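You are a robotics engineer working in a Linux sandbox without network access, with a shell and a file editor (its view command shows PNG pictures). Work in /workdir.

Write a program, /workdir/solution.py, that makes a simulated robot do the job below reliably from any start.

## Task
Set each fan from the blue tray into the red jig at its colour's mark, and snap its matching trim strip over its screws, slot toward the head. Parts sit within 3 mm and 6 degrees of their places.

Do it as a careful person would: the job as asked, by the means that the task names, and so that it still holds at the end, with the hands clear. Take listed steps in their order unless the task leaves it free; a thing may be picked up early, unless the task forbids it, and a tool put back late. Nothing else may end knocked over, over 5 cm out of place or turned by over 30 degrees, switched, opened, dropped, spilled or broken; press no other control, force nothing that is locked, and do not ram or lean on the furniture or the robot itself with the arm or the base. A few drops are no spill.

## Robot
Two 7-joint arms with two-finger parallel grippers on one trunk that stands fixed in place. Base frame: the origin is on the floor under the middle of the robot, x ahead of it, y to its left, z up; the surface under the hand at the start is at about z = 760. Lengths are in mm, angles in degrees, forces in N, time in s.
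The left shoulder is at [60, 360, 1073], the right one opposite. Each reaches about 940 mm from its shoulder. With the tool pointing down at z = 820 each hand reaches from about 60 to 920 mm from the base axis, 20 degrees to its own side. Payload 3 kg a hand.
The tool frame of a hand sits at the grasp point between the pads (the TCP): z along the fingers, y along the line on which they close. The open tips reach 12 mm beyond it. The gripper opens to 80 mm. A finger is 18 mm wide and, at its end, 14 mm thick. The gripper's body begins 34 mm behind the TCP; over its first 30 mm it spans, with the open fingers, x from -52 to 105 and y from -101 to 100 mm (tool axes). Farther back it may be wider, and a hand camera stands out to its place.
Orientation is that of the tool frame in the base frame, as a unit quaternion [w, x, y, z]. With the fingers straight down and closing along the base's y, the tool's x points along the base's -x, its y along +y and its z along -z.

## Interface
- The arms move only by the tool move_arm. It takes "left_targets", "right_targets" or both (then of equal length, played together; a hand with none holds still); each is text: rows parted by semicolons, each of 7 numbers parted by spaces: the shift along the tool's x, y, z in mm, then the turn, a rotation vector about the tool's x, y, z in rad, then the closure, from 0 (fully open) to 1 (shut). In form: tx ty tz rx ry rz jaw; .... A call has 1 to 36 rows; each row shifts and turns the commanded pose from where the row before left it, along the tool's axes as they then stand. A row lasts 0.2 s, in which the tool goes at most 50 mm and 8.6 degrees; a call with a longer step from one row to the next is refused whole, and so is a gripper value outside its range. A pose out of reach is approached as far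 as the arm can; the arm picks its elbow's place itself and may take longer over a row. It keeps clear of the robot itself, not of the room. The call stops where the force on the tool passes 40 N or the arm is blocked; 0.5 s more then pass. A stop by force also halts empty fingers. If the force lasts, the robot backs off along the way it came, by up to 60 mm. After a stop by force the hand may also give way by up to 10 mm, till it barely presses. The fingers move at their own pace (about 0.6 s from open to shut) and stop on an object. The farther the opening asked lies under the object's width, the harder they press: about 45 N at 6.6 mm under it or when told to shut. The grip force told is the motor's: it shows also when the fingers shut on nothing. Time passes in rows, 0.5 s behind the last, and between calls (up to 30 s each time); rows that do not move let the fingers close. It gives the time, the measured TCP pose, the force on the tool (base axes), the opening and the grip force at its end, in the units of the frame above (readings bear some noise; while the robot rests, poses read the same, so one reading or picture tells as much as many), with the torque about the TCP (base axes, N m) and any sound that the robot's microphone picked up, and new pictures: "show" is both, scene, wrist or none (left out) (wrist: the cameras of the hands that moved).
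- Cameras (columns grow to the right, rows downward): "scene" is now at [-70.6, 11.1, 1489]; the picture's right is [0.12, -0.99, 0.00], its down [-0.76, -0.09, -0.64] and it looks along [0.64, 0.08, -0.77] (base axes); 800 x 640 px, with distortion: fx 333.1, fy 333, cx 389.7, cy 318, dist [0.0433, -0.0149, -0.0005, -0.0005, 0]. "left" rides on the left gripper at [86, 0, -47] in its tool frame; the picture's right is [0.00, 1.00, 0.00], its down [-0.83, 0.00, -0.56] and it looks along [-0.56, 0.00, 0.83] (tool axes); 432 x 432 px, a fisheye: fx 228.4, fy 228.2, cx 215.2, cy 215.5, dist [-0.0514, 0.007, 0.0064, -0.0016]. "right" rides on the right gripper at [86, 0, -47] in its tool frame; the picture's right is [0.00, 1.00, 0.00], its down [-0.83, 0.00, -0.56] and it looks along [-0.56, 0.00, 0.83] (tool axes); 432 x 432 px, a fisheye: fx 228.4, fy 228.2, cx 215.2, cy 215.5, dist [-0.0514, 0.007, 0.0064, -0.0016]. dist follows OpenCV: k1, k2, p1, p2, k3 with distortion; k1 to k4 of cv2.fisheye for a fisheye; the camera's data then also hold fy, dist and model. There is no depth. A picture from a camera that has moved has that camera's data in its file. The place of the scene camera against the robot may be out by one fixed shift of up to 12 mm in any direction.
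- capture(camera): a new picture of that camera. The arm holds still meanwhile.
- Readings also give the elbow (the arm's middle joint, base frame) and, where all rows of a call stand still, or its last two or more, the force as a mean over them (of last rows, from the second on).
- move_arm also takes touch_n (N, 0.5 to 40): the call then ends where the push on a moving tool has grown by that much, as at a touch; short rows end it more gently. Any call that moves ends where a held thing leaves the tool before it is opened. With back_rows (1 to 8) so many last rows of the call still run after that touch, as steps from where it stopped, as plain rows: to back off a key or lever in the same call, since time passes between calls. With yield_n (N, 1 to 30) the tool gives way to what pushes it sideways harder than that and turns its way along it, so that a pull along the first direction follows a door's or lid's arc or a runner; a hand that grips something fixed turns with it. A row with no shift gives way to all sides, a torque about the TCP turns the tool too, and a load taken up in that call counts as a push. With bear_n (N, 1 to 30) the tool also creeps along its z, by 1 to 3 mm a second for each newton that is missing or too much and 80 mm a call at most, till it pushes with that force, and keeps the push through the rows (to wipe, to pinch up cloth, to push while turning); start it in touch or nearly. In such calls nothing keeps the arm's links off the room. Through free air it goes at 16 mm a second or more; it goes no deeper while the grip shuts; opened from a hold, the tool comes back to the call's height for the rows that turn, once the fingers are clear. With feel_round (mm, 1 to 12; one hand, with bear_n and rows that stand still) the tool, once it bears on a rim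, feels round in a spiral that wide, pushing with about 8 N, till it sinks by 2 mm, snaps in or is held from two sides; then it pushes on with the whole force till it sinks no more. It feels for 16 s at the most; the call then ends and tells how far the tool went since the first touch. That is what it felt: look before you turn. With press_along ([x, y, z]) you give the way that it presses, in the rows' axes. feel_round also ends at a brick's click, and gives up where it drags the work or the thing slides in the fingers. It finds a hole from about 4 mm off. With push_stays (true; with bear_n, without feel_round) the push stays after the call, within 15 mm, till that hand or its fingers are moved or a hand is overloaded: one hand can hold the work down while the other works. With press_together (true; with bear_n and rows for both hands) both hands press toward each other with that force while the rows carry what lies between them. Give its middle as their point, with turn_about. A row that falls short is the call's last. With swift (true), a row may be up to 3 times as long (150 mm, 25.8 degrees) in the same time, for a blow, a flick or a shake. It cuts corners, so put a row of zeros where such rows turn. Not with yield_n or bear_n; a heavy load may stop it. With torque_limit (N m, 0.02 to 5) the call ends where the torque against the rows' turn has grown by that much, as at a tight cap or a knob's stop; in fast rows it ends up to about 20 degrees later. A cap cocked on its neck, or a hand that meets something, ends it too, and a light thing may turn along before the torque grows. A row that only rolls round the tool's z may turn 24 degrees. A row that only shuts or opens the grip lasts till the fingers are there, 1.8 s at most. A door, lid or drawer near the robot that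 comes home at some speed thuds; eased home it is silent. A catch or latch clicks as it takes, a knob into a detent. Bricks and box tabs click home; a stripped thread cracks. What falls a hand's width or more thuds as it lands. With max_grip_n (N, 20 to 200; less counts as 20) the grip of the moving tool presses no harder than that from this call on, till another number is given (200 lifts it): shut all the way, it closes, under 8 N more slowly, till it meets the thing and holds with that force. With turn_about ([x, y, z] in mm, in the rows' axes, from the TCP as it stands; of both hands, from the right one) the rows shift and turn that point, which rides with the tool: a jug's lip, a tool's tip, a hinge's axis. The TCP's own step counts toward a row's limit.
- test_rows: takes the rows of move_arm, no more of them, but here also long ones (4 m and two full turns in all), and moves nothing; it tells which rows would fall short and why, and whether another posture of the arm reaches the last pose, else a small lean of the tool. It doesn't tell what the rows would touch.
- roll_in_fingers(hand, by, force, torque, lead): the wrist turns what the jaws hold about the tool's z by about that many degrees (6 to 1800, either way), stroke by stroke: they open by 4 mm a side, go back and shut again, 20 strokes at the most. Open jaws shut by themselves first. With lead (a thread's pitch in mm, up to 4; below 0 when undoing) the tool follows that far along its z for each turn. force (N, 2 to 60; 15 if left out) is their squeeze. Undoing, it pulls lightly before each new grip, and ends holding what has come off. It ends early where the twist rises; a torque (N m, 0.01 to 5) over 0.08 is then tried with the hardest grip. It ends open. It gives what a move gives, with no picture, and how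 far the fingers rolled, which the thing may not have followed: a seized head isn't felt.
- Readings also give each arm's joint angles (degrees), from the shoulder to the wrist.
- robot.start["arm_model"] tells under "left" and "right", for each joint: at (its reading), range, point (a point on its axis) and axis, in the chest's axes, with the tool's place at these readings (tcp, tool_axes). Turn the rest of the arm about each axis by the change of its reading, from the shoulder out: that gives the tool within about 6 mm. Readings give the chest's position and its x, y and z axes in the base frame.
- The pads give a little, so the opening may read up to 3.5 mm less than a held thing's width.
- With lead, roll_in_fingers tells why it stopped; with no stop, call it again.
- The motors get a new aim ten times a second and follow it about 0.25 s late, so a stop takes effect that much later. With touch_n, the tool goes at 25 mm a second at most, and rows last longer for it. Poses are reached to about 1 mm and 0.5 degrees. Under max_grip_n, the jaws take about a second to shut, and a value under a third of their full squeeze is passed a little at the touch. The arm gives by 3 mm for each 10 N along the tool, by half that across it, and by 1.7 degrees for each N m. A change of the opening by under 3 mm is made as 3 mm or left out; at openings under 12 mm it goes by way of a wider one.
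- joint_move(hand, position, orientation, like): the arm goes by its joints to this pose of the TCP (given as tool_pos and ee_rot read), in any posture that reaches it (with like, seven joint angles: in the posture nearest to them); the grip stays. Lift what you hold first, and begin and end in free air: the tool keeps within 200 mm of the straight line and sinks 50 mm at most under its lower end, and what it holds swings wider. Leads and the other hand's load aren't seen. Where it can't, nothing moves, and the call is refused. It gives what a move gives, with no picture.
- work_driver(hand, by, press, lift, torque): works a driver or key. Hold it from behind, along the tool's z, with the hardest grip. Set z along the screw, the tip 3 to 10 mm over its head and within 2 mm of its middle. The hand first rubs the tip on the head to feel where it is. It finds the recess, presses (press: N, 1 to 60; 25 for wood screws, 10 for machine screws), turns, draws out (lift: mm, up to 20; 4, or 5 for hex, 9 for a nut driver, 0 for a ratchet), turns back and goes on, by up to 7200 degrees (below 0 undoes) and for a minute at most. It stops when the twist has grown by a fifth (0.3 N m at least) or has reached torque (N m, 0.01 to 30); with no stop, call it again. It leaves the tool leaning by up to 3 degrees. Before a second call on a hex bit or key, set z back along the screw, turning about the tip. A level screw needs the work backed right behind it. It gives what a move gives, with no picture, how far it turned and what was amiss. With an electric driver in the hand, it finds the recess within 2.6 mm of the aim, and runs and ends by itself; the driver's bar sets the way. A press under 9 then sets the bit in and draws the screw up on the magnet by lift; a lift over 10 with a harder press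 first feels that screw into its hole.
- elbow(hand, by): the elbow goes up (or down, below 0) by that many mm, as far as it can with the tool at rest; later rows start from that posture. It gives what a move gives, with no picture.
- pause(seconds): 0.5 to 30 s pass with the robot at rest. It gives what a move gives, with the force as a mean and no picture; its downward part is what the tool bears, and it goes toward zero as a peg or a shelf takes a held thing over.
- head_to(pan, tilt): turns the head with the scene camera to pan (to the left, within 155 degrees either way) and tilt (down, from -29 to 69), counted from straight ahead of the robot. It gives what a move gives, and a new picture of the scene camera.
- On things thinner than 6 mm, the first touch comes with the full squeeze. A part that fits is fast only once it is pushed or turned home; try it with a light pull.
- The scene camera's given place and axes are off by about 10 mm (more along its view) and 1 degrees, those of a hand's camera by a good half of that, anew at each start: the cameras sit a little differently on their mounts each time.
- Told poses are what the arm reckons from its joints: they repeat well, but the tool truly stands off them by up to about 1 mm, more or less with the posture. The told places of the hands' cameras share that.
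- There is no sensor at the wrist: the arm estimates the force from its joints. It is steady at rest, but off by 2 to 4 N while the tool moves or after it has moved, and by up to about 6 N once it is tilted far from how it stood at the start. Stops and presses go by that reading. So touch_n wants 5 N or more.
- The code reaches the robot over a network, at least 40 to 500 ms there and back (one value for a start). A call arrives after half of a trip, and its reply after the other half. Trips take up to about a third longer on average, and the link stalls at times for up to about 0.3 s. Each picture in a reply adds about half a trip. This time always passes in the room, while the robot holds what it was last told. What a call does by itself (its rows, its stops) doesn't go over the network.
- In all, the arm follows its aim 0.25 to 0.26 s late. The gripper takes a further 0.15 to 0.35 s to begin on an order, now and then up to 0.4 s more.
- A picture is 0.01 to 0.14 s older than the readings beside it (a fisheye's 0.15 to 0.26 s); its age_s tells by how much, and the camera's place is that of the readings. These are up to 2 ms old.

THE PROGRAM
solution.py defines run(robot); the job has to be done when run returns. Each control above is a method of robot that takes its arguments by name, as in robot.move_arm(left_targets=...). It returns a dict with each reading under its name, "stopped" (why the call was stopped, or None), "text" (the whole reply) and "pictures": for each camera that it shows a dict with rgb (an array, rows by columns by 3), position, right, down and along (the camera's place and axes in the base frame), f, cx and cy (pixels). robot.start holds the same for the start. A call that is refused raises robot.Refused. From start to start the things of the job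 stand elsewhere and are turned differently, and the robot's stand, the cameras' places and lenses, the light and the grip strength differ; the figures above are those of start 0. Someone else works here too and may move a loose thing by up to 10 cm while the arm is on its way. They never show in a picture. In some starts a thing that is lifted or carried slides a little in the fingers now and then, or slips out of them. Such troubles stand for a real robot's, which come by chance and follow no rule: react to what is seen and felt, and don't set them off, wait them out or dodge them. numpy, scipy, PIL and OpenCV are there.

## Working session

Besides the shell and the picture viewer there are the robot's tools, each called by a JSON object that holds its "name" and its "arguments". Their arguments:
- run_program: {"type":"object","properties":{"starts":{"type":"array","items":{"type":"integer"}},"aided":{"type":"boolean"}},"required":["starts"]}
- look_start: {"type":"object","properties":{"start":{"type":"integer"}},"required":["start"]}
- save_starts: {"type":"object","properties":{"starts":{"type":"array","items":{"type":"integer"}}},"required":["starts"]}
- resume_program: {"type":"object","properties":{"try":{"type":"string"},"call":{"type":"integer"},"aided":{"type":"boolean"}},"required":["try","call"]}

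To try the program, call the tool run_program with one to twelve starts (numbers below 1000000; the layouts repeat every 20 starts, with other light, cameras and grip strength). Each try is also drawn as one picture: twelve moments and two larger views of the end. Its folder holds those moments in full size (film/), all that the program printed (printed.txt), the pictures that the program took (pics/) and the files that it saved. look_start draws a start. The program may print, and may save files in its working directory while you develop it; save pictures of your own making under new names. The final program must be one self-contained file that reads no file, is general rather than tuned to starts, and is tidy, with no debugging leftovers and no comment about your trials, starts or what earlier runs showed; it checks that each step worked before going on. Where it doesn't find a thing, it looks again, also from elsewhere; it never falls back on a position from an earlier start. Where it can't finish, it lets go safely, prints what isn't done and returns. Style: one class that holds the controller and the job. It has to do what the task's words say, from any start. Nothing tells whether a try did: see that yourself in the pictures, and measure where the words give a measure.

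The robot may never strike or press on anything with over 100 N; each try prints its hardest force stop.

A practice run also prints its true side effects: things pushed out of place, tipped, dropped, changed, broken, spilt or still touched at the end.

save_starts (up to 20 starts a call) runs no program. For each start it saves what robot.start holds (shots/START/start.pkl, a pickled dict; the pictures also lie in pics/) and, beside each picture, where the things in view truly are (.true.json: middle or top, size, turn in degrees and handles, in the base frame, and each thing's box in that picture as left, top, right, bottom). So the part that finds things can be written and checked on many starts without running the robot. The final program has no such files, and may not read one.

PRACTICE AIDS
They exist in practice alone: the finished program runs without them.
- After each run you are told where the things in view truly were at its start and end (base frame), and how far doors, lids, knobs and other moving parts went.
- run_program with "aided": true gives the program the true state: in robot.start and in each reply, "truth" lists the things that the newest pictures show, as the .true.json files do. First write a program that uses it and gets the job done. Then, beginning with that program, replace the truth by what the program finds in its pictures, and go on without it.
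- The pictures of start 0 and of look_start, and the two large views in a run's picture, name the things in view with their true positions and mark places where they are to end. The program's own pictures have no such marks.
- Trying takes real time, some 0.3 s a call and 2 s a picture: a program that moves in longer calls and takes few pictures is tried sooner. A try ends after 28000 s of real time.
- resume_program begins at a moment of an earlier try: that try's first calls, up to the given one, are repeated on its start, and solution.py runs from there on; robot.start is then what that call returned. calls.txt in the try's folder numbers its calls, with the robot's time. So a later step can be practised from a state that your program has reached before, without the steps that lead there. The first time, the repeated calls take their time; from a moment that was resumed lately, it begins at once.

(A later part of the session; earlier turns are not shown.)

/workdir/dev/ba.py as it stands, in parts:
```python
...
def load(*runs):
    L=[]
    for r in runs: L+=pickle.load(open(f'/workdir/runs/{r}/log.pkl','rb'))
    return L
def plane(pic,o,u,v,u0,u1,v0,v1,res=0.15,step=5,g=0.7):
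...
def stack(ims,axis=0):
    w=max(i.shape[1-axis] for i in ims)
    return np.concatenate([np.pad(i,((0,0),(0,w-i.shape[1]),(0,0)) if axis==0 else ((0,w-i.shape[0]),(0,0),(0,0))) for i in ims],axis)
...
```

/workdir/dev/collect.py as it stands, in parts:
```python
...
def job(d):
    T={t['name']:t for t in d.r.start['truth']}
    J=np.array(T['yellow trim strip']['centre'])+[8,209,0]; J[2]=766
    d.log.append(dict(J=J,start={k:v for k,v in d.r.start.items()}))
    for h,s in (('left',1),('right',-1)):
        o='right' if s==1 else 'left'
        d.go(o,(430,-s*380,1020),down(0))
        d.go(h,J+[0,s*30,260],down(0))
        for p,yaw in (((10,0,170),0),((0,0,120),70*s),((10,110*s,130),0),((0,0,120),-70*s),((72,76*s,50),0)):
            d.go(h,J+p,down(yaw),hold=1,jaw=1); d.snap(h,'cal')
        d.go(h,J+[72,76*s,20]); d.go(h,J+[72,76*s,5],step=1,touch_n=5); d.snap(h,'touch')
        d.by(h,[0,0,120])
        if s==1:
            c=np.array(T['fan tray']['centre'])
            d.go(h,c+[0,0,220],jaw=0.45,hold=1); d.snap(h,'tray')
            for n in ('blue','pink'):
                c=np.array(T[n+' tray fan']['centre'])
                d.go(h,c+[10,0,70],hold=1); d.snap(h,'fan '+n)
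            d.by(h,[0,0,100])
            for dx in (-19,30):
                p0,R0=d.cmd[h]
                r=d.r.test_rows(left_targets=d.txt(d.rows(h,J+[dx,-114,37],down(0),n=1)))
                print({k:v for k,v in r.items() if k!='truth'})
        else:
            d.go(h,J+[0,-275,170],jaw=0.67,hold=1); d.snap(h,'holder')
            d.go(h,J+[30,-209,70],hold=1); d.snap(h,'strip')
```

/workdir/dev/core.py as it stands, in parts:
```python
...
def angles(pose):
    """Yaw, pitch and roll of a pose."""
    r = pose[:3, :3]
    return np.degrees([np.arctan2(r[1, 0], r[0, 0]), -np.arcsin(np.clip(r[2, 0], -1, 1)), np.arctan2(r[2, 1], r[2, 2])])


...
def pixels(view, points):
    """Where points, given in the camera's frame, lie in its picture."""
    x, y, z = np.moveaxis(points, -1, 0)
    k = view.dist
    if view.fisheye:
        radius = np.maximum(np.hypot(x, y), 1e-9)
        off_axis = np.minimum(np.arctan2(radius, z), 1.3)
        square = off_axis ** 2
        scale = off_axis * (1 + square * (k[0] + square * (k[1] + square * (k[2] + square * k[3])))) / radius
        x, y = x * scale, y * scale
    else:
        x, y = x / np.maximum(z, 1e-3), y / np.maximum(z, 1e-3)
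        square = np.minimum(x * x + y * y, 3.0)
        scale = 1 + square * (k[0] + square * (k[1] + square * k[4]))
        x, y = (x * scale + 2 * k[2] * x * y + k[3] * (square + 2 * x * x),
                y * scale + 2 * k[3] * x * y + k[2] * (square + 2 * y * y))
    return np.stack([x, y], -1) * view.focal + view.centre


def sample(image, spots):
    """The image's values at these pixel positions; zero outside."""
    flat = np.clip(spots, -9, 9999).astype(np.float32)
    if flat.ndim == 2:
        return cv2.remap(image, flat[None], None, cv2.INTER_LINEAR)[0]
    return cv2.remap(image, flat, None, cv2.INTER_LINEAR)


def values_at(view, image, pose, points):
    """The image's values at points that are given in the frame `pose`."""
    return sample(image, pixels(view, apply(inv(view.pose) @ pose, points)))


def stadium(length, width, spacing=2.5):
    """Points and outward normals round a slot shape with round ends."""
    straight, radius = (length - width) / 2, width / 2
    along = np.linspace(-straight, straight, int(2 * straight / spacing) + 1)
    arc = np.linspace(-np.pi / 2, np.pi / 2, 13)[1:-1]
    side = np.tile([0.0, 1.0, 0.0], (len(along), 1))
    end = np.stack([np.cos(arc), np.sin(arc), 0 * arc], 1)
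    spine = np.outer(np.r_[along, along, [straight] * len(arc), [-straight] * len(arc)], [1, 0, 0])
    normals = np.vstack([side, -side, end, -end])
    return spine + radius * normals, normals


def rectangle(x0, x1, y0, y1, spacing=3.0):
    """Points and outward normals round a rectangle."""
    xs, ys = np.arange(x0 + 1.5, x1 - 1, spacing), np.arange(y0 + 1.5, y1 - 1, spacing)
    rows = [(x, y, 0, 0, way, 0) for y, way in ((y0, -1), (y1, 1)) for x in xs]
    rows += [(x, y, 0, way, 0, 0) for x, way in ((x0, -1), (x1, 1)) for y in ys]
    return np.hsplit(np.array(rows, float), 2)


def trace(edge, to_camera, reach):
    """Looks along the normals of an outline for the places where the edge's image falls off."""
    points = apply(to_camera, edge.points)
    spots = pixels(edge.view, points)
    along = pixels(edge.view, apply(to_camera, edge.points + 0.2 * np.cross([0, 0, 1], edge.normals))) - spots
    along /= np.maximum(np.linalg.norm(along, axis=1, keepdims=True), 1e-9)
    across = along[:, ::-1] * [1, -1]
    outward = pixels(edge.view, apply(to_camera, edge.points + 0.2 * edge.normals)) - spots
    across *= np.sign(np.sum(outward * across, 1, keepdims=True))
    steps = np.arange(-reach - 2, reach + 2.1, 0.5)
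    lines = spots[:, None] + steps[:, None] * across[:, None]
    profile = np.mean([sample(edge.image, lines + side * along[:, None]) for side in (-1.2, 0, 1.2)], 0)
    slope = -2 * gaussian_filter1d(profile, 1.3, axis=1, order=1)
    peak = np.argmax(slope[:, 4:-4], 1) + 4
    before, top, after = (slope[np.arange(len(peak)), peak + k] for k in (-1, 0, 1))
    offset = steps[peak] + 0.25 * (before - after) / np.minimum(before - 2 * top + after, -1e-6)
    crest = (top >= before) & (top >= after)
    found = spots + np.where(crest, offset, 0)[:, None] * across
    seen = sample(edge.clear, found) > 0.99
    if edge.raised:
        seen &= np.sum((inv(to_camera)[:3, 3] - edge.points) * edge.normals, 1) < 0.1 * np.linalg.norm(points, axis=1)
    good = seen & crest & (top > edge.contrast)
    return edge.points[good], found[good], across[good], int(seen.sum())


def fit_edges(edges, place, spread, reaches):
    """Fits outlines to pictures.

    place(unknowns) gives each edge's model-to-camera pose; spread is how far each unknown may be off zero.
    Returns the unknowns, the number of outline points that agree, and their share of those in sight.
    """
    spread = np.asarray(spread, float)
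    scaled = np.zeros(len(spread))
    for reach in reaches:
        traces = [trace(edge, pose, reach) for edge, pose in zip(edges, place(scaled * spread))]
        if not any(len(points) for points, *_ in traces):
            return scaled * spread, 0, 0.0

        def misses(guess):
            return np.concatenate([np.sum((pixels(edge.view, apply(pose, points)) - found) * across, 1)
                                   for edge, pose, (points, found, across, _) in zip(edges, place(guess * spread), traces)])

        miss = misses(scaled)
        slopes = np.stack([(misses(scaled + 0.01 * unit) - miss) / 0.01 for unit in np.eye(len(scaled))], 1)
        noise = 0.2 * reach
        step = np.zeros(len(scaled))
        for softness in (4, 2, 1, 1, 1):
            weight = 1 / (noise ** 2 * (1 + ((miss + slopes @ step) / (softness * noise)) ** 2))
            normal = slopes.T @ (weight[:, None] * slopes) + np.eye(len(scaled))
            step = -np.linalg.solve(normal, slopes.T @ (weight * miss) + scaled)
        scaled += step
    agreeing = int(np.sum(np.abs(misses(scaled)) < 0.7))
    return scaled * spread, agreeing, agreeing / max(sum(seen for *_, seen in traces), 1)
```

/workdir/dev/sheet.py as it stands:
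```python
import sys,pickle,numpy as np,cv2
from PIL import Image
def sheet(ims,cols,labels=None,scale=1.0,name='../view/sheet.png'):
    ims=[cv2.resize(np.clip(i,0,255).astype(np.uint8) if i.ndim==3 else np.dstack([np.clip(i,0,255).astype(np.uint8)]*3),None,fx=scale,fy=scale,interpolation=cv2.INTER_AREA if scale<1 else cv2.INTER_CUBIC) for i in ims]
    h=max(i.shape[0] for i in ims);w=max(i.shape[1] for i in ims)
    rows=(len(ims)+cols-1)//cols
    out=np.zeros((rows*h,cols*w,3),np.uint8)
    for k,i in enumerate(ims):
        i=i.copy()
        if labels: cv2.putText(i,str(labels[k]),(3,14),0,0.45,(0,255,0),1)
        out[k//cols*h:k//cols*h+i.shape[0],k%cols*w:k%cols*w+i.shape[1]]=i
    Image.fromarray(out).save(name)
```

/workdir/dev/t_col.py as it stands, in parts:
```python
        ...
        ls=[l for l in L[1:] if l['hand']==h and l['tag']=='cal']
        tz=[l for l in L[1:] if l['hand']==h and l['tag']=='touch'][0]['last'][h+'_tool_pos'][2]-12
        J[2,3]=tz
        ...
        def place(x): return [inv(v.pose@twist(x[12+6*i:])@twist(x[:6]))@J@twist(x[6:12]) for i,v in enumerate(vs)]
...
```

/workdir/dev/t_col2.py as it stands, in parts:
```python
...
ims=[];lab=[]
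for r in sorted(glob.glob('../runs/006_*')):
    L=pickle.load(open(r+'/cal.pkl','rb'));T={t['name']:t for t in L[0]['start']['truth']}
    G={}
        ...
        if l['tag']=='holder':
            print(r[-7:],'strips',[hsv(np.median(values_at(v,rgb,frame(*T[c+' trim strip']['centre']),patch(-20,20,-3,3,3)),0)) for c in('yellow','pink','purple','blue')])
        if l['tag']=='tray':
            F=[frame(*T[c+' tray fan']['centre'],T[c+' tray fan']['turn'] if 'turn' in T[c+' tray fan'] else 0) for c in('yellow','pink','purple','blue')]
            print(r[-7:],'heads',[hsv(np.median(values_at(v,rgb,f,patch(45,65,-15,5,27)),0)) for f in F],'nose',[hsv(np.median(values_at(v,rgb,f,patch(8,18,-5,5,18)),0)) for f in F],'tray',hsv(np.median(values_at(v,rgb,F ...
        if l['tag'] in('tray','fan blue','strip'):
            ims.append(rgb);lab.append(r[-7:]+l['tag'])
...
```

View /workdir/view/sheet.png

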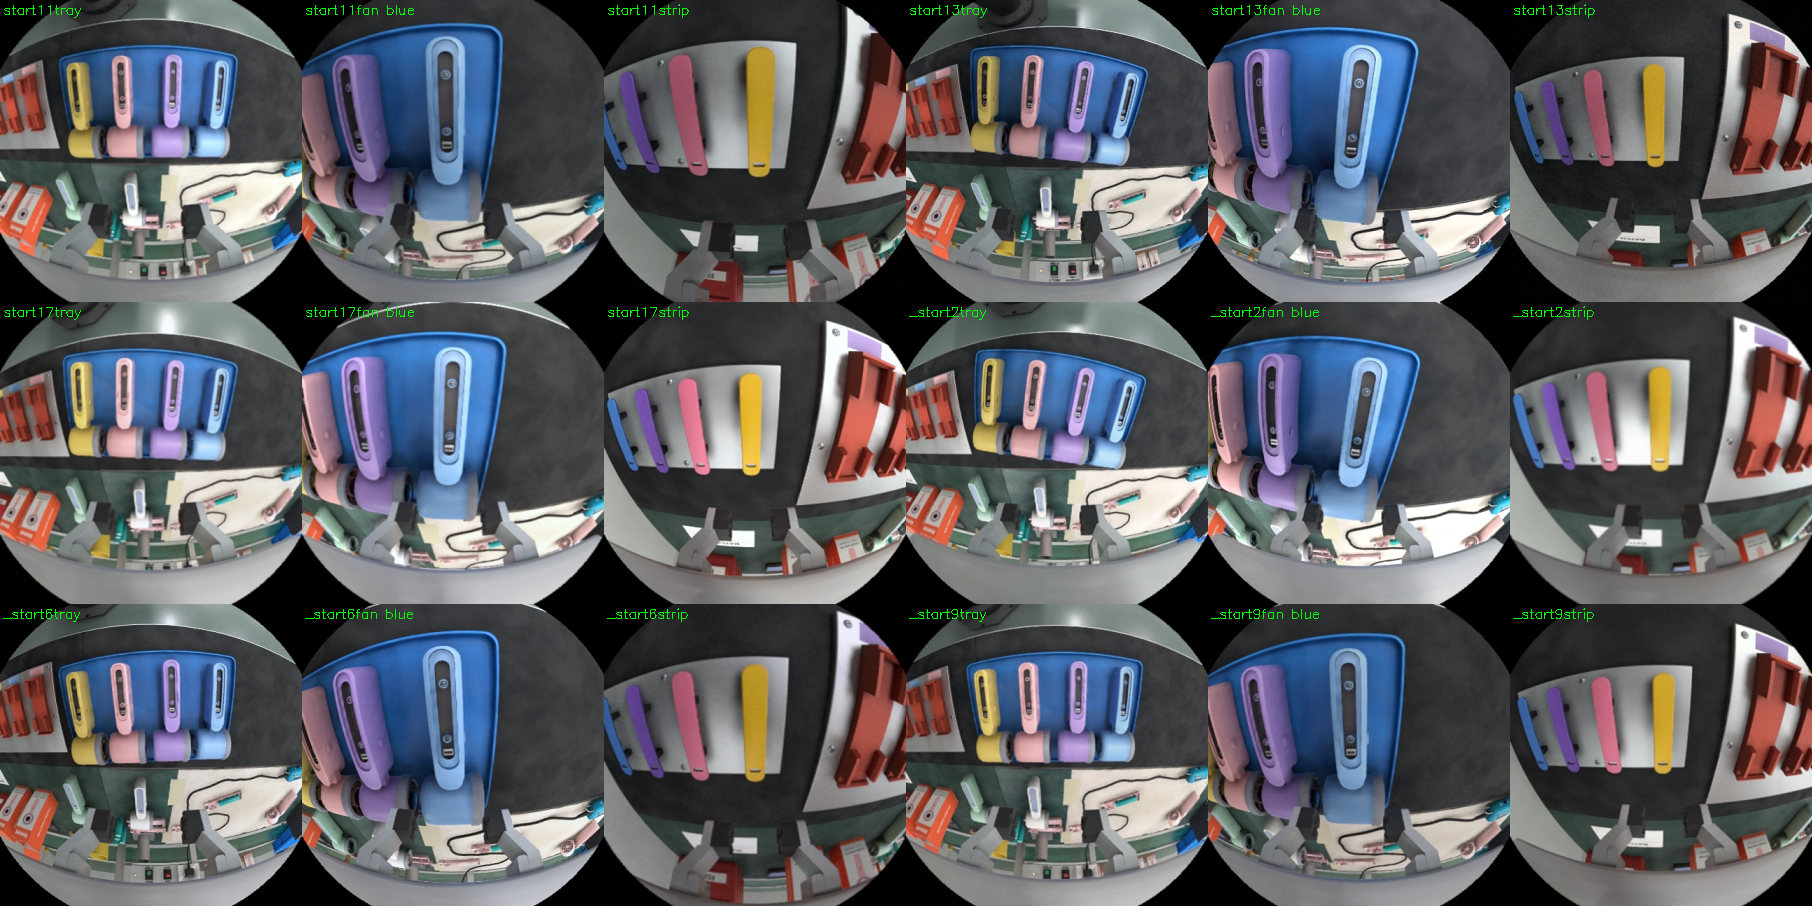

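```bash
cd /workdir/dev; cat > main.py <<'E'
"""Sets each fan into the jig at its colour's mark and snaps its trim strip on.

The left hand carries the fans, the right hand the strips. Each hand first calibrates its camera on the
jig's plate; parts are then placed by fitting their outlines to its pictures. Lengths are in mm, angles in
degrees, and poses are 4 x 4 matrices in the base frame.
"""
from types import SimpleNamespace

import cv2
import numpy as np
from numpy.linalg import inv, norm
from scipy.ndimage import gaussian_filter1d
from scipy.spatial.transform import Rotation


def frame(x=0.0, y=0.0, z=0.0, yaw=0.0, pitch=0.0, roll=0.0):
    """The pose with this place and these angles."""
    pose = np.eye(4)
    pose[:3, :3] = Rotation.from_euler("ZYX", [yaw, pitch, roll], degrees=True).as_matrix()
    pose[:3, 3] = x, y, z
    return pose


def angles(pose):
    """Yaw, pitch and roll of a pose."""
    return np.degrees([np.arctan2(pose[1, 0], pose[0, 0]), np.arcsin(np.clip(-pose[2, 0], -1, 1)),
                       np.arctan2(pose[2, 1], pose[2, 2])])


def twist(six):
    """The pose made by a shift and a rotation vector."""
    pose = np.eye(4)
    pose[:3, :3] = cv2.Rodrigues(np.radians(six[3:6]))[0]
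    pose[:3, 3] = six[:3]
    return pose


def apply(pose, points):
    return np.asarray(points, float) @ pose[:3, :3].T + pose[:3, 3]


def gap(one, other):
    """The distance and the angle between two poses."""
    between = inv(one) @ other
    return norm(between[:3, 3]), np.degrees(Rotation.from_matrix(between[:3, :3]).magnitude())


def near(one, other, distance, angle):
    return all(np.less_equal(gap(one, other), (distance, angle)))


def patch(xs, ys, z=0.0):
    """A grid of points on a level plane."""
    return np.stack(np.meshgrid(xs, ys, [z], indexing="ij"), -1)[:, :, 0].astype(float)


def stadium(length, width):
    """Points and outward normals round a slot shape with round ends."""
    straight, radius = (length - width) / 2, width / 2
    along = np.linspace(-straight, straight, int(straight / 1.25) + 1)
    arc = np.linspace(-np.pi / 2, np.pi / 2, 13)[1:-1]
    side = np.tile([0.0, 1.0, 0.0], (len(along), 1))
    end = np.stack([np.cos(arc), np.sin(arc), 0 * arc], 1)
    spine = np.outer(np.r_[along, along, [straight] * len(arc), [-straight] * len(arc)], [1, 0, 0])
    normals = np.vstack([side, -side, end, -end])
    return spine + radius * normals, normals


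def rectangle(length, width):
    """Points and outward normals round a rectangle."""
    xs, ys = (np.arange(1.5 - size / 2, size / 2 - 1, 3) for size in (length, width))
    rows = [(x, way * width / 2, 0, 0, way, 0) for way in (-1, 1) for x in xs]
    rows += [(way * length / 2, y, 0, way, 0, 0) for way in (-1, 1) for y in ys]
    return np.hsplit(np.array(rows, float), 2)


DOWN = frame(pitch=180)
SIDE = {"left": 1, "right": -1}
SHOULDER = {"left": (60, 360), "right": (60, -360)}
TIP = 12.0
COLOURS = ("yellow", "pink", "purple", "blue")

# The jig's frame lies in the middle of its plate's top face, x pointing away from the marks.
# A pattern lists boxes (x0, x1, y0, y1): first those that have the thing's colour, then those that have not.
NESTS = (-114, -38, 38, 114)
JIG = SimpleNamespace(
    level=767.0, outline=rectangle(198, 306), shade=(7, 0.62),
    pattern=([(-72, 40, y - 14, y + 14) for y in NESTS],
             [(-72, 40, y - 8, y + 8) for y in (-152, -76, 0, 76, 152)] + [(-104, -88, -130, 130), (58, 76, -130, 130)]))

# A fan's frame lies in the middle of the dark channel that holds its screws, x pointing to the head.
FAN = SimpleNamespace(
    name="fan", hand="left", width=24.0, opening=44, grip=frame(7, 0, -10.5), levels=(36, 47),
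    outline=stadium(71, 9.34), thickness=0.0, seat=frame(-26.75, 0, 47.3),
    shades={"yellow": (47, 0.54), "pink": (355, 0.25), "purple": (264, 0.32), "blue": (208, 0.34)},
    pattern=([(x, x + 32, y - 2.2, y + 2.2) for x in (-32, 0) for y in (-8.5, 8.5)] + [(-44, -39, -4, 4), (40, 48, -5, 5)],
             [(-33, -12, -3, 3), (-12, 12, -3, 3), (12, 33, -3, 3)]))

# A strip's frame lies in the middle of its top face, x pointing to the slot.
STRIP = SimpleNamespace(
    name="trim strip", hand="right", width=14.4, opening=26, grip=frame(0, 0, TIP - 3), levels=(0, 13, 50),
    outline=stadium(85.2, 14.4), thickness=1.6, seat=frame(0, 0, 2.4),
    shades={"yellow": (45, 0.76), "pink": (344, 0.47), "purple": (263, 0.51), "blue": (215, 0.64)},
    pattern=([(-38, -14, -5, 5), (-14, 14, -5, 5), (14, 38, -5, 5)],
             [(-36, 36, -15, -10), (-36, 36, 10, 15), (-54, -47, -5, 5), (47, 54, -5, 5)]))


def camera_pose(picture):
    pose = frame(*picture["position"])
    pose[:3, :3] = Rotation.from_matrix(np.stack([picture[axis] for axis in ("right", "down", "along")], 1)).as_matrix()
    return pose


def make_view(picture, pose, balance=1.0):
    """A picture with its camera's pose and lens."""
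    rgb = (picture["rgb"] * balance).astype(np.float32)
    return SimpleNamespace(rgb=rgb, hsv=cv2.cvtColor(cv2.GaussianBlur(rgb, (0, 0), 0.7), cv2.COLOR_RGB2HSV), pose=pose,
                           fisheye=picture["model"] == "fisheye", dist=picture["dist"],
                           focal=np.array([picture["f"], picture["fy"]]), centre=np.array([picture["cx"], picture["cy"]]))


def pixels(view, points):
    """Where points, given in the camera's frame, lie in its picture."""
    x, y, z = np.moveaxis(points, -1, 0)
    k = view.dist
    if view.fisheye:
        radius = np.maximum(np.hypot(x, y), 1e-9)
        off_axis = np.minimum(np.arctan2(radius, z), 1.3)
        square = off_axis ** 2
        scale = off_axis * (1 + square * (k[0] + square * (k[1] + square * (k[2] + square * k[3])))) / radius
        x, y = x * scale, y * scale
    else:
        x, y = x / np.maximum(z, 1e-3), y / np.maximum(z, 1e-3)
        square = np.minimum(x * x + y * y, 3.0)
        scale = 1 + square * (k[0] + square * (k[1] + square * k[4]))
        x, y = (x * scale + 2 * k[2] * x * y + k[3] * (square + 2 * x * x),
                y * scale + 2 * k[3] * x * y + k[2] * (square + 2 * y * y))
    return np.stack([x, y], -1) * view.focal + view.centre


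def sample(image, spots):
    """The image's values at these pixel positions; zero outside it."""
    spots = np.clip(spots, -9, 9999).astype(np.float32)
    if spots.ndim == 2:
        return cv2.remap(image, spots[None], None, cv2.INTER_LINEAR)[0]
    return cv2.remap(image, spots, None, cv2.INTER_LINEAR)


def values_at(view, image, pose, points):
    """The image's values at points that are given in the frame `pose`."""
    return sample(image, pixels(view, apply(inv(view.pose) @ pose, points)))


def colour_at(view, pose, points):
    return np.median(values_at(view, view.rgb, pose, points), (0, 1))


def likeness(view, shade):
    """How much each pixel is like a shade (hue, saturation), from 0 to 1."""
    hue, saturation, value = np.moveaxis(view.hsv, -1, 0)
    off_hue = ((hue - shade[0] + 180) % 360 - 180) / 20
    off_saturation = np.log(np.maximum(saturation, 0.01) / shade[1]) / 0.5
    return (np.exp(-off_hue ** 4 - off_saturation ** 4) * np.clip(value / 20 - 1, 0, 1)).astype(np.float32)


def in_sight(view, past_fingers):
    """The part of a hand's picture that shows the room, with or without the band that the fingers stand in."""
    rows, columns = np.indices(view.rgb.shape[:2]) / len(view.rgb) - 0.5
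    clear = (rows < 0.39) if past_fingers else (rows < 0.135) | ((np.abs(columns) > 0.255) & (rows < 0.26))
    return (clear & (np.hypot(rows, columns) < 0.527)).astype(np.float32)


def search(view, image, pattern, centre, radius, step, yaws):
    """The score and the pose of the best match of a pattern on the level plane round `centre`."""
    ticks = np.arange(-radius, radius + 1e-6, step)
    grid = patch(ticks, ticks)
    plan = values_at(view, image, frame(*centre), grid)
    middle = radius / step

    def mean_over(turned, box):
        x0, x1, y0, y1 = np.array(box) / step
        blurred = cv2.blur(turned, (int(y1 - y0) | 1, int(x1 - x0) | 1))
        return np.roll(blurred, (-round((x0 + x1) / 2), -round((y0 + y1) / 2)), (0, 1))

    matches = []
    for yaw in yaws:
        turned = cv2.warpAffine(plan, cv2.getRotationMatrix2D((middle, middle), -yaw, 1), plan.shape)
        inside, outside = (np.array([mean_over(turned, box) for box in boxes]) for boxes in pattern)
        score = (inside.min(0) + inside.mean(0) - outside.max(0) - outside.mean(0)) / 2
        best = np.unravel_index(np.argmax(score), score.shape)
        matches.append((float(score[best]), yaw, best))
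    score, yaw, best = max(matches)
    return score, frame(*centre, yaw) @ frame(*grid[best])


def facing(view, pose, outline):
    """How squarely the wall under each point of an outline faces the camera, as a cosine."""
    points, normals = outline
    rays = (inv(pose) @ view.pose)[:3, 3] - points
    return np.sum(rays * normals, 1) / norm(rays, axis=1)


def plate_edge(view, pose):
    """The outline of the jig's plate, bright on the table, where nothing coloured touches it."""
    _, saturation, value = np.moveaxis(view.hsv, -1, 0)
    coloured = cv2.dilate(((saturation > 0.3) & (saturation * value > 22)).astype(np.float32), np.ones((7, 7)))
    sharp = facing(view, pose, JIG.outline) < 0.1
    return SimpleNamespace(view=view, image=view.rgb.mean(2), clear=in_sight(view, False) * (1 - coloured),
                           points=JIG.outline[0][sharp], normals=JIG.outline[1][sharp], contrast=6)


def part_edge(view, pose, part, colour):
    """The outline of a fan's dark channel, or that of a strip's deep colour."""
    points, normals = part.outline
    if part is FAN:
        image = -view.rgb.max(2)
    else:
        hue, saturation, value = np.moveaxis(view.hsv, -1, 0)
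        off_hue = ((hue - part.shades[colour][0] + 180) % 360 - 180) / 22
        image = (100 * saturation * np.exp(-off_hue ** 4) * np.clip(value / colour_at(view, pose, patch([-20, 0, 20], [0])).max(), 0, 1)).astype(np.float32)
    lowered = np.outer(facing(view, pose, part.outline) > 0, [0, 0, part.thickness])
    return SimpleNamespace(view=view, image=image, clear=in_sight(view, True), points=points - lowered,
                           normals=normals, contrast=2.5)


def trace(edge, to_camera, reach):
    """Looks along the normals of an outline for the places where the edge's image falls off."""
    spots = pixels(edge.view, apply(to_camera, edge.points))
    along = pixels(edge.view, apply(to_camera, edge.points + 0.2 * np.cross([0, 0, 1], edge.normals))) - spots
    along /= np.maximum(norm(along, axis=1, keepdims=True), 1e-9)
    across = along[:, ::-1] * [1, -1]
    outward = pixels(edge.view, apply(to_camera, edge.points + 0.2 * edge.normals)) - spots
    across *= np.sign(np.sum(outward * across, 1, keepdims=True))
    steps = np.arange(-reach - 2, reach + 2.1, 0.5)
    lines = spots[:, None] + steps[:, None] * across[:, None]
    profile = np.mean([sample(edge.image, lines + side * along[:, None]) for side in (-1.2, 0, 1.2)], 0)
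    slope = -2 * gaussian_filter1d(profile, 1.3, axis=1, order=1)
    peak = np.argmax(slope[:, 4:-4], 1) + 4
    before, top, after = (slope[np.arange(len(peak)), peak + k] for k in (-1, 0, 1))
    offset = steps[peak] + 0.25 * (before - after) / np.minimum(before - 2 * top + after, -1e-6)
    crest = (top >= before) & (top >= after)
    found = spots + np.where(crest, offset, 0)[:, None] * across
    seen = sample(edge.clear, found) > 0.99
    good = seen & crest & (top > edge.contrast)
    return edge.points[good], found[good], across[good], int(seen.sum())


def fit_edges(edges, place, spread, reaches):
    """Fits outlines to pictures, looking ever fewer pixels (`reaches`) to their sides.

    place(unknowns) gives each edge's model-to-camera pose; spread is how far each unknown may be off zero.
    Returns the unknowns, the number of outline points that agree, and their share of those in sight.
    """
    spread = np.asarray(spread, float)
    scaled = np.zeros(len(spread))
    for reach in reaches:
        traces = [trace(edge, pose, reach) for edge, pose in zip(edges, place(scaled * spread))]

        def misses(guess):
            return np.concatenate([np.sum((pixels(edge.view, apply(pose, points)) - found) * across, 1)
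                                   for edge, pose, (points, found, across, _) in zip(edges, place(guess * spread), traces)])

        miss = misses(scaled)
        slopes = np.stack([(misses(scaled + 0.01 * unit) - miss) / 0.01 for unit in np.eye(len(scaled))], 1)
        noise = 0.2 * reach
        step = np.zeros(len(scaled))
        for softness in (4, 2, 1, 1, 1):
            weight = 1 / (noise ** 2 * (1 + ((miss + slopes @ step) / (softness * noise)) ** 2))
            normal = slopes.T @ (weight[:, None] * slopes) + np.eye(len(scaled))
            step = -np.linalg.solve(normal, slopes.T @ (weight * miss) + scaled)
        scaled += step
    agreeing = int(np.sum(np.abs(misses(scaled)) < 0.8))
    return scaled * spread, agreeing, agreeing / max(sum(seen for *_, seen in traces), 1)


def measure(views, part, colour, guess, spread, reaches=(8, 5, 3, 2, 2)):
    """A part's pose fitted to views from a guess, and the share of its outline that agrees with them."""
    edges = [part_edge(view, guess, part, colour) for view in views]
    change, agreeing, _ = fit_edges(edges, lambda six: [inv(view.pose) @ guess @ twist(six) for view in views], spread, reaches)
    return guess @ twist(change), agreeing / (len(views) * len(part.outline[0]))


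def points_forward(view, part, colour, pose):
    """Whether the pose's x points to the fan's head, or to the strip's slot."""
    ways = (pose, pose @ frame(yaw=180))
    if part is FAN:
        image = likeness(view, FAN.shades[colour])
        places = (patch(range(50, 62, 2), range(-5, 6, 2), 2), patch(range(85, 110, 4), range(-18, 19, 4), 8))
        ahead, behind = (sum(values_at(view, image, way, points).mean() for points in places) for way in ways)
    else:
        slots = (values_at(view, view.rgb, way, patch(np.arange(26, 36.1, 0.5), range(-2, 3))).mean(1) for way in ways)
        ahead, behind = (np.abs(slot - np.linspace(slot[0], slot[-1], len(slot))).sum(1).max() for slot in slots)
    return ahead > behind


def detect(view, part, colour, centre, radius, heights):
    """The pose of a part that lies round `centre` at about one of these heights, or None."""
    image = likeness(view, part.shades[colour])
    matches = [search(view, image, part.pattern, (*centre[:2], height), radius + 60, 1.5, range(-88, 92, 4)) for height in heights]
    fits = [measure([view], part, colour, guess, (8, 8, 15, 2, 6, 6)) for score, guess in matches if score > 0.25]
    pose, share = max(fits, key=lambda fit: fit[1], default=(None, 0))
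    if share < 0.6:
        return None
    return pose if points_forward(view, part, colour, pose) else pose @ frame(yaw=180)
E
cat > t_det.py <<'E'
import pickle,glob,time,sys,json
from main import *
np.set_printoptions(precision=1,suppress=True,linewidth=200)
def six(p): return np.r_[p[:3,3],angles(p)]
if 'scene' in sys.argv:
  for s in range(20):
    st=pickle.load(open(f'../shots/{s}/start.pkl','rb'));pic=st['pictures']['scene']
    v=make_view(pic,camera_pose(pic));t=time.time()
    sc,p=search(v,likeness(v,JIG.shade),JIG.pattern,(550,0,780),600,4,range(-88,92,4))
    T=json.load(open(glob.glob(f'../shots/{s}/**/*scene*.true.json',recursive=True)[0]))
    T=T if isinstance(T,list) else [x for x in T.values() if isinstance(x,list)][0]
    J=np.array([t for t in T if t['name']=='yellow trim strip'][0]['centre'])+[8,209,0]
    print(s,round(sc,2),six(p)[:4]-np.r_[J,0],round(time.time()-t,2))
else:
  for r in sorted(glob.glob('../runs/006_*')):
    L=pickle.load(open(r+'/cal.pkl','rb'));T={t['name']:t for t in L[0]['start']['truth']};G={}
    for l in L[1:]:
        h=l['hand'];v=make_view(l['pic'],l['view'].pose)
        if h not in G:
            w=colour_at(v,l['jig'],patch(range(55,90,5),range(-60,61,10)));G[h]=w.mean()/w
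        v=make_view(l['pic'],l['view'].pose,G[h])
        part=FAN if h=='left' else STRIP
        cs={'tray':COLOURS,'holder':COLOURS,'fan blue':('blue',),'fan pink':('pink',),'strip':('yellow','pink')}.get(l['tag'],())
        for c in cs:
            t=T[c+(' tray fan' if part is FAN else ' trim strip')];t0=time.time()
            hs=[767+z for z in part.levels]
            ctr=l['last'][h+'_tool_pos']
            sc=[round(search(v,likeness(v,part.shades[c]),part.pattern,(*ctr[:2],z),240,1.5,range(-88,92,4))[0],2) for z in hs[:0]]
            p=detect(v,part,c,ctr,180,hs)
            if p is None: print(r[-7:],l['tag'],c,None,sc);continue
            sh=measure([v],part,c,p,[.1]*6,(2,))[1]
            print(r[-7:],l['tag'][:6],c[:3],six(inv(frame(*t['centre'],t['yaw']))@p),round(sh,2),sc,round(time.time()-t0,1))
E
python t_det.py scene; python t_det.py
```

```text
0 1.0 [-21.   8.   3.   0.] 0.16
1 0.98 [-25.   2.   3.   0.] 0.15
2 0.96 [1. 0. 3. 0.] 0.16
3 0.99 [7. 2. 3. 0.] 0.15
4 0.98 [-11.   8.   3.   0.] 0.16
5 0.97 [-14.9  20.6   3.    4. ] 0.16
6 0.99 [ 1. -2.  3.  0.] 0.15
7 1.0 [-15.  -8.   3.   0.] 0.18
8 1.0 [-11.   0.   3.   0.] 0.16
9 0.99 [-1.  8.  3.  0.] 0.18
10 0.97 [-37.   0.   3.   0.] 0.16
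11 0.98 [-11.   6.   3.   0.] 0.18
12 0.99 [-17.  12.   3.   0.] 0.15
13 0.99 [-7.  2.  3.  0.] 0.16
14 0.94 [-35.  18.   3.   0.] 0.16
15 1.0 [-21.  -6.   3.   0.] 0.16
16 1.0 [19. -6.  3.  0.] 0.17
17 0.98 [-21. -12.   3.   0.] 0.15
18 0.99 [ 19. -28.   3.   0.] 0.16
19 0.99 [5. 0. 3. 0.] 0.16
start11 tray yel [-40.8  -2.7  12.2   0.7  -4.2   2.6] 1.0 [] 0.2
start11 tray pin [-40.6  -1.5  15.    0.1  -2.6   0.1] 0.99 [] 0.2
start11 tray pur [-42.8  -0.7   8.4   3.3  16.4   1.2] 0.99 [] 0.2
start11 tray blu [-40.7  -1.6  14.4   0.2  -4.   -3.1] 1.0 [] 0.2
start11 fan bl blu [-41.   -0.9  15.5   0.3  -2.5  -0. ] 1.0 [] 0.2
start11 fan pi pin [-41.1  -1.1  14.8   0.4  -3.9  -0.4] 1.0 [] 0.2
start11 holder yel [ 2.1  0.3 -0.3 -0.7 -2.6 -1.1] 1.0 [] 0.2
start11 holder pin [ 1.4 -1.1  3.4  0.3  0.3 -0.4] 1.0 [] 0.3
start11 holder pur [ 0.5 -0.5  8.2 -0.2  3.9 -0.2] 1.0 [] 0.3
start11 holder blu [ 2.2 -1.4  1.8  0.5 -0.9 -0.1] 1.0 [] 0.3
start11 strip yel [ 1.5 -0.7  3.2  0.3  0.1 -0.1] 1.0 [] 0.3
start11 strip pin [ 1.7 -0.5  3.4  0.1  0.3  0.2] 1.0 [] 0.3
start13 tray yel [-41.9  -0.1  15.8  -1.3  -1.7   0.9] 1.0 [] 0.2
start13 tray pin [-42.    0.3  16.5  -0.6  -2.6  -0.1] 0.96 [] 0.2
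start13 tray pur [-42.   -1.1  18.7   0.   -0.4   0.1] 1.0 [] 0.2
start13 tray blu [-41.6  -1.6  16.4   0.2  -2.1  -1.5] 1.0 [] 0.2
start13 fan bl blu [-41.4  -0.5  16.3  -0.4  -2.5   0.2] 1.0 [] 0.2
start13 fan pi pin [-41.9   0.4  16.   -0.4  -3.1  -0.1] 1.0 [] 0.2
start13 holder yel [ 1.9  1.  -1.4 -0.8 -2.4 -0.3] 1.0 [] 0.3
start13 holder pin [ 0.5 -0.3  3.7 -0.   1.  -0. ] 1.0 [] 0.3
start13 holder pur [-0.6  0.3  7.3 -0.5  3.4 -0.1] 1.0 [] 0.3
start13 holder blu [ 1.2 -0.8  0.8  0.2 -0.6 -0.2] 1.0 [] 0.3
start13 strip yel [ 1.   0.1  3.3 -0.   0.6 -0.3] 1.0 [] 0.3
start13 strip pin [ 0.9  0.3  3.5 -0.3  0.6  0.4] 1.0 [] 0.3
start17 tray yel [-41.7  -0.4  12.8   0.8  -4.3   3.1] 1.0 [] 0.2
start17 tray pink None []
start17 tray pur [-42.4   0.1  15.4   0.3  -2.5  -0.2] 1.0 [] 0.2
start17 tray blu [-42.    0.3  14.4   0.1  -4.   -2.6] 1.0 [] 0.2
start17 fan bl blu [-41.7  -0.2  15.6   0.4  -2.9   0.3] 1.0 [] 0.2
start17 fan pi pin [-41.9   1.   14.2   0.3  -4.9   0. ] 1.0 [] 0.2
start17 holder yel [ 0.1  1.2 -0.3 -0.4 -1.1 -0.2] 1.0 [] 0.2
start17 holder pin [-1.2  0.   4.1  0.1  1.3 -0.3] 1.0 [] 0.3
start17 holder pur [-2.6  0.9  8.8 -0.4  4.  -0.1] 1.0 [] 0.3
start17 holder blu [-0.2 -0.5  1.1  0.2 -0.6  0.2] 1.0 [] 0.3
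start17 strip yel [-0.6  0.   3.5  0.   0.2  0.1] 1.0 [] 0.2
start17 strip pin [-0.6  0.2  3.5 -0.1  0.2 -0.3] 1.0 [] 0.3
_start2 tray yel [-41.6   0.4  14.9  -0.2  -3.3   1.3] 1.0 [] 0.2
_start2 tray pin [-42.2   0.6  16.7  -0.3  -1.6   0.1] 0.97 [] 0.2
_start2 tray pur [-43.4   1.1  12.    3.7  16.5   1.3] 1.0 [] 0.2
_start2 tray blu [-42.4   6.2   3.2   7.   10.9   2.2] 1.0 [] 0.2
_start2 fan bl blu [-41.8   0.7  16.1  -0.1  -2.7   0.5] 1.0 [] 0.2
_start2 fan pi pin [-42.2   0.2  15.8  -0.1  -2.7   0.1] 1.0 [] 0.2
_start2 holder yel [ 1.8  0.8 -1.8 -0.7 -2.3 -0.6] 1.0 [] 0.2
_start2 holder pin [ 0.6 -0.5  2.2 -0.2 -0.7 -0. ] 1.0 [] 0.3
_start2 holder pur [-0.7 -0.   6.5 -0.3  2.1  0.2] 1.0 [] 0.3
_start2 holder blu [ 1.3 -1.1  0.1  0.3 -1.2  0.5] 1.0 [] 0.3
_start2 strip yel [ 0.7 -0.6  2.4  0.1 -0.2 -0.5] 1.0 [] 0.2
_start2 strip pin [ 0.4 -0.   3.6 -0.3  0.9  0.3] 1.0 [] 0.3
_start6 tray yel [-41.8   0.1  15.1  -1.1  -2.6   1. ] 1.0 [] 0.2
_start6 tray pink None []
_start6 tray pur [-43.6   0.   11.7   1.9  16.5   1.1] 0.99 [] 0.2
_start6 tray blu [-42.5   3.1   6.    6.7  13.1   2.9] 0.99 [] 0.2
_start6 fan bl blu [-41.8   0.   16.1  -0.7  -2.4   0. ] 1.0 [] 0.2
_start6 fan pi pin [-42.4   0.7  15.9  -0.6  -2.9   0.3] 1.0 [] 0.2
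_start6 holder yel [ 1.2  1.  -2.2 -1.2 -3.  -0.7] 1.0 [] 0.3
_start6 holder pin [-0.5 -0.6  2.9 -0.2  0.2 -0.1] 1.0 [] 0.3
_start6 holder pur [-1.8 -0.   7.6 -0.4  3.5  0.2] 1.0 [] 0.3
_start6 holder blu [ 0.  -1.   1.2  0.2 -0.8  0.1] 1.0 [] 0.3
_start6 strip yel [-0.2 -1.   3.1 -0.1 -0.1  0.4] 1.0 [] 0.3
_start6 strip pin [-0.4 -0.5  3.7 -0.4  0.6  0.5] 1.0 [] 0.3
_start9 tray yel [-41.5  -1.8  14.3   0.3  -3.6   2.6] 1.0 [] 0.2
_start9 tray pink None []
_start9 tray pur [-42.1  -1.7  16.2   0.1  -3.2   0.2] 1.0 [] 0.2
_start9 tray blu [-41.6  -1.3  14.4  -0.2  -4.2  -1.3] 1.0 [] 0.2
_start9 fan bl blu [-41.6  -0.8  15.1   0.2  -3.4  -0.1] 1.0 [] 0.2
_start9 fan pi pin [-41.6  -0.5  15.4   0.3  -3.1  -0.2] 1.0 [] 0.2
_start9 holder yel [ 1.5  0.8 -2.  -0.9 -2.2 -0.3] 1.0 [] 0.2
_start9 holder pin [-0.1 -0.8  3.5  0.1  1.3 -0. ] 1.0 [] 0.2
_start9 holder pur [-1.4 -0.1  7.5 -0.3  3.6 -0.1] 1.0 [] 0.3
_start9 holder blu [ 0.7 -1.1  0.8  0.2 -0.7 -0.3] 1.0 [] 0.3
_start9 strip yel [ 0.5 -0.5  3.  -0.1  0.3 -0.1] 1.0 [] 0.2
_start9 strip pin [ 0.3 -0.1  3.6 -0.4  0.7 -0.5] 1.0 [] 0.3
```

```bash
cd /workdir/dev; cat > t_zoom.py <<'E'
import pickle,glob
from main import *
from sheet import sheet
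L=pickle.load(open('../runs/006_start9/cal.pkl','rb'))
ims=[]
for l in L[1:]:
    if l['tag']=='holder':
        v=make_view(l['pic'],l['view'].pose);ims.append(v.rgb[100:220,110:330]); ims.append(3*(v.rgb.max(2)-v.rgb.min(2))[100:220,110:330]*.6)
    if l['tag']=='tray':
        v=make_view(l['pic'],l['view'].pose);ims.append(v.rgb[70:190,90:310]); ims.append(255*likeness(v,FAN.shades['pink'])[70:190,90:310])
sheet(ims,2,None,4)
E
python t_zoom.py
```

```text
(no output)
```

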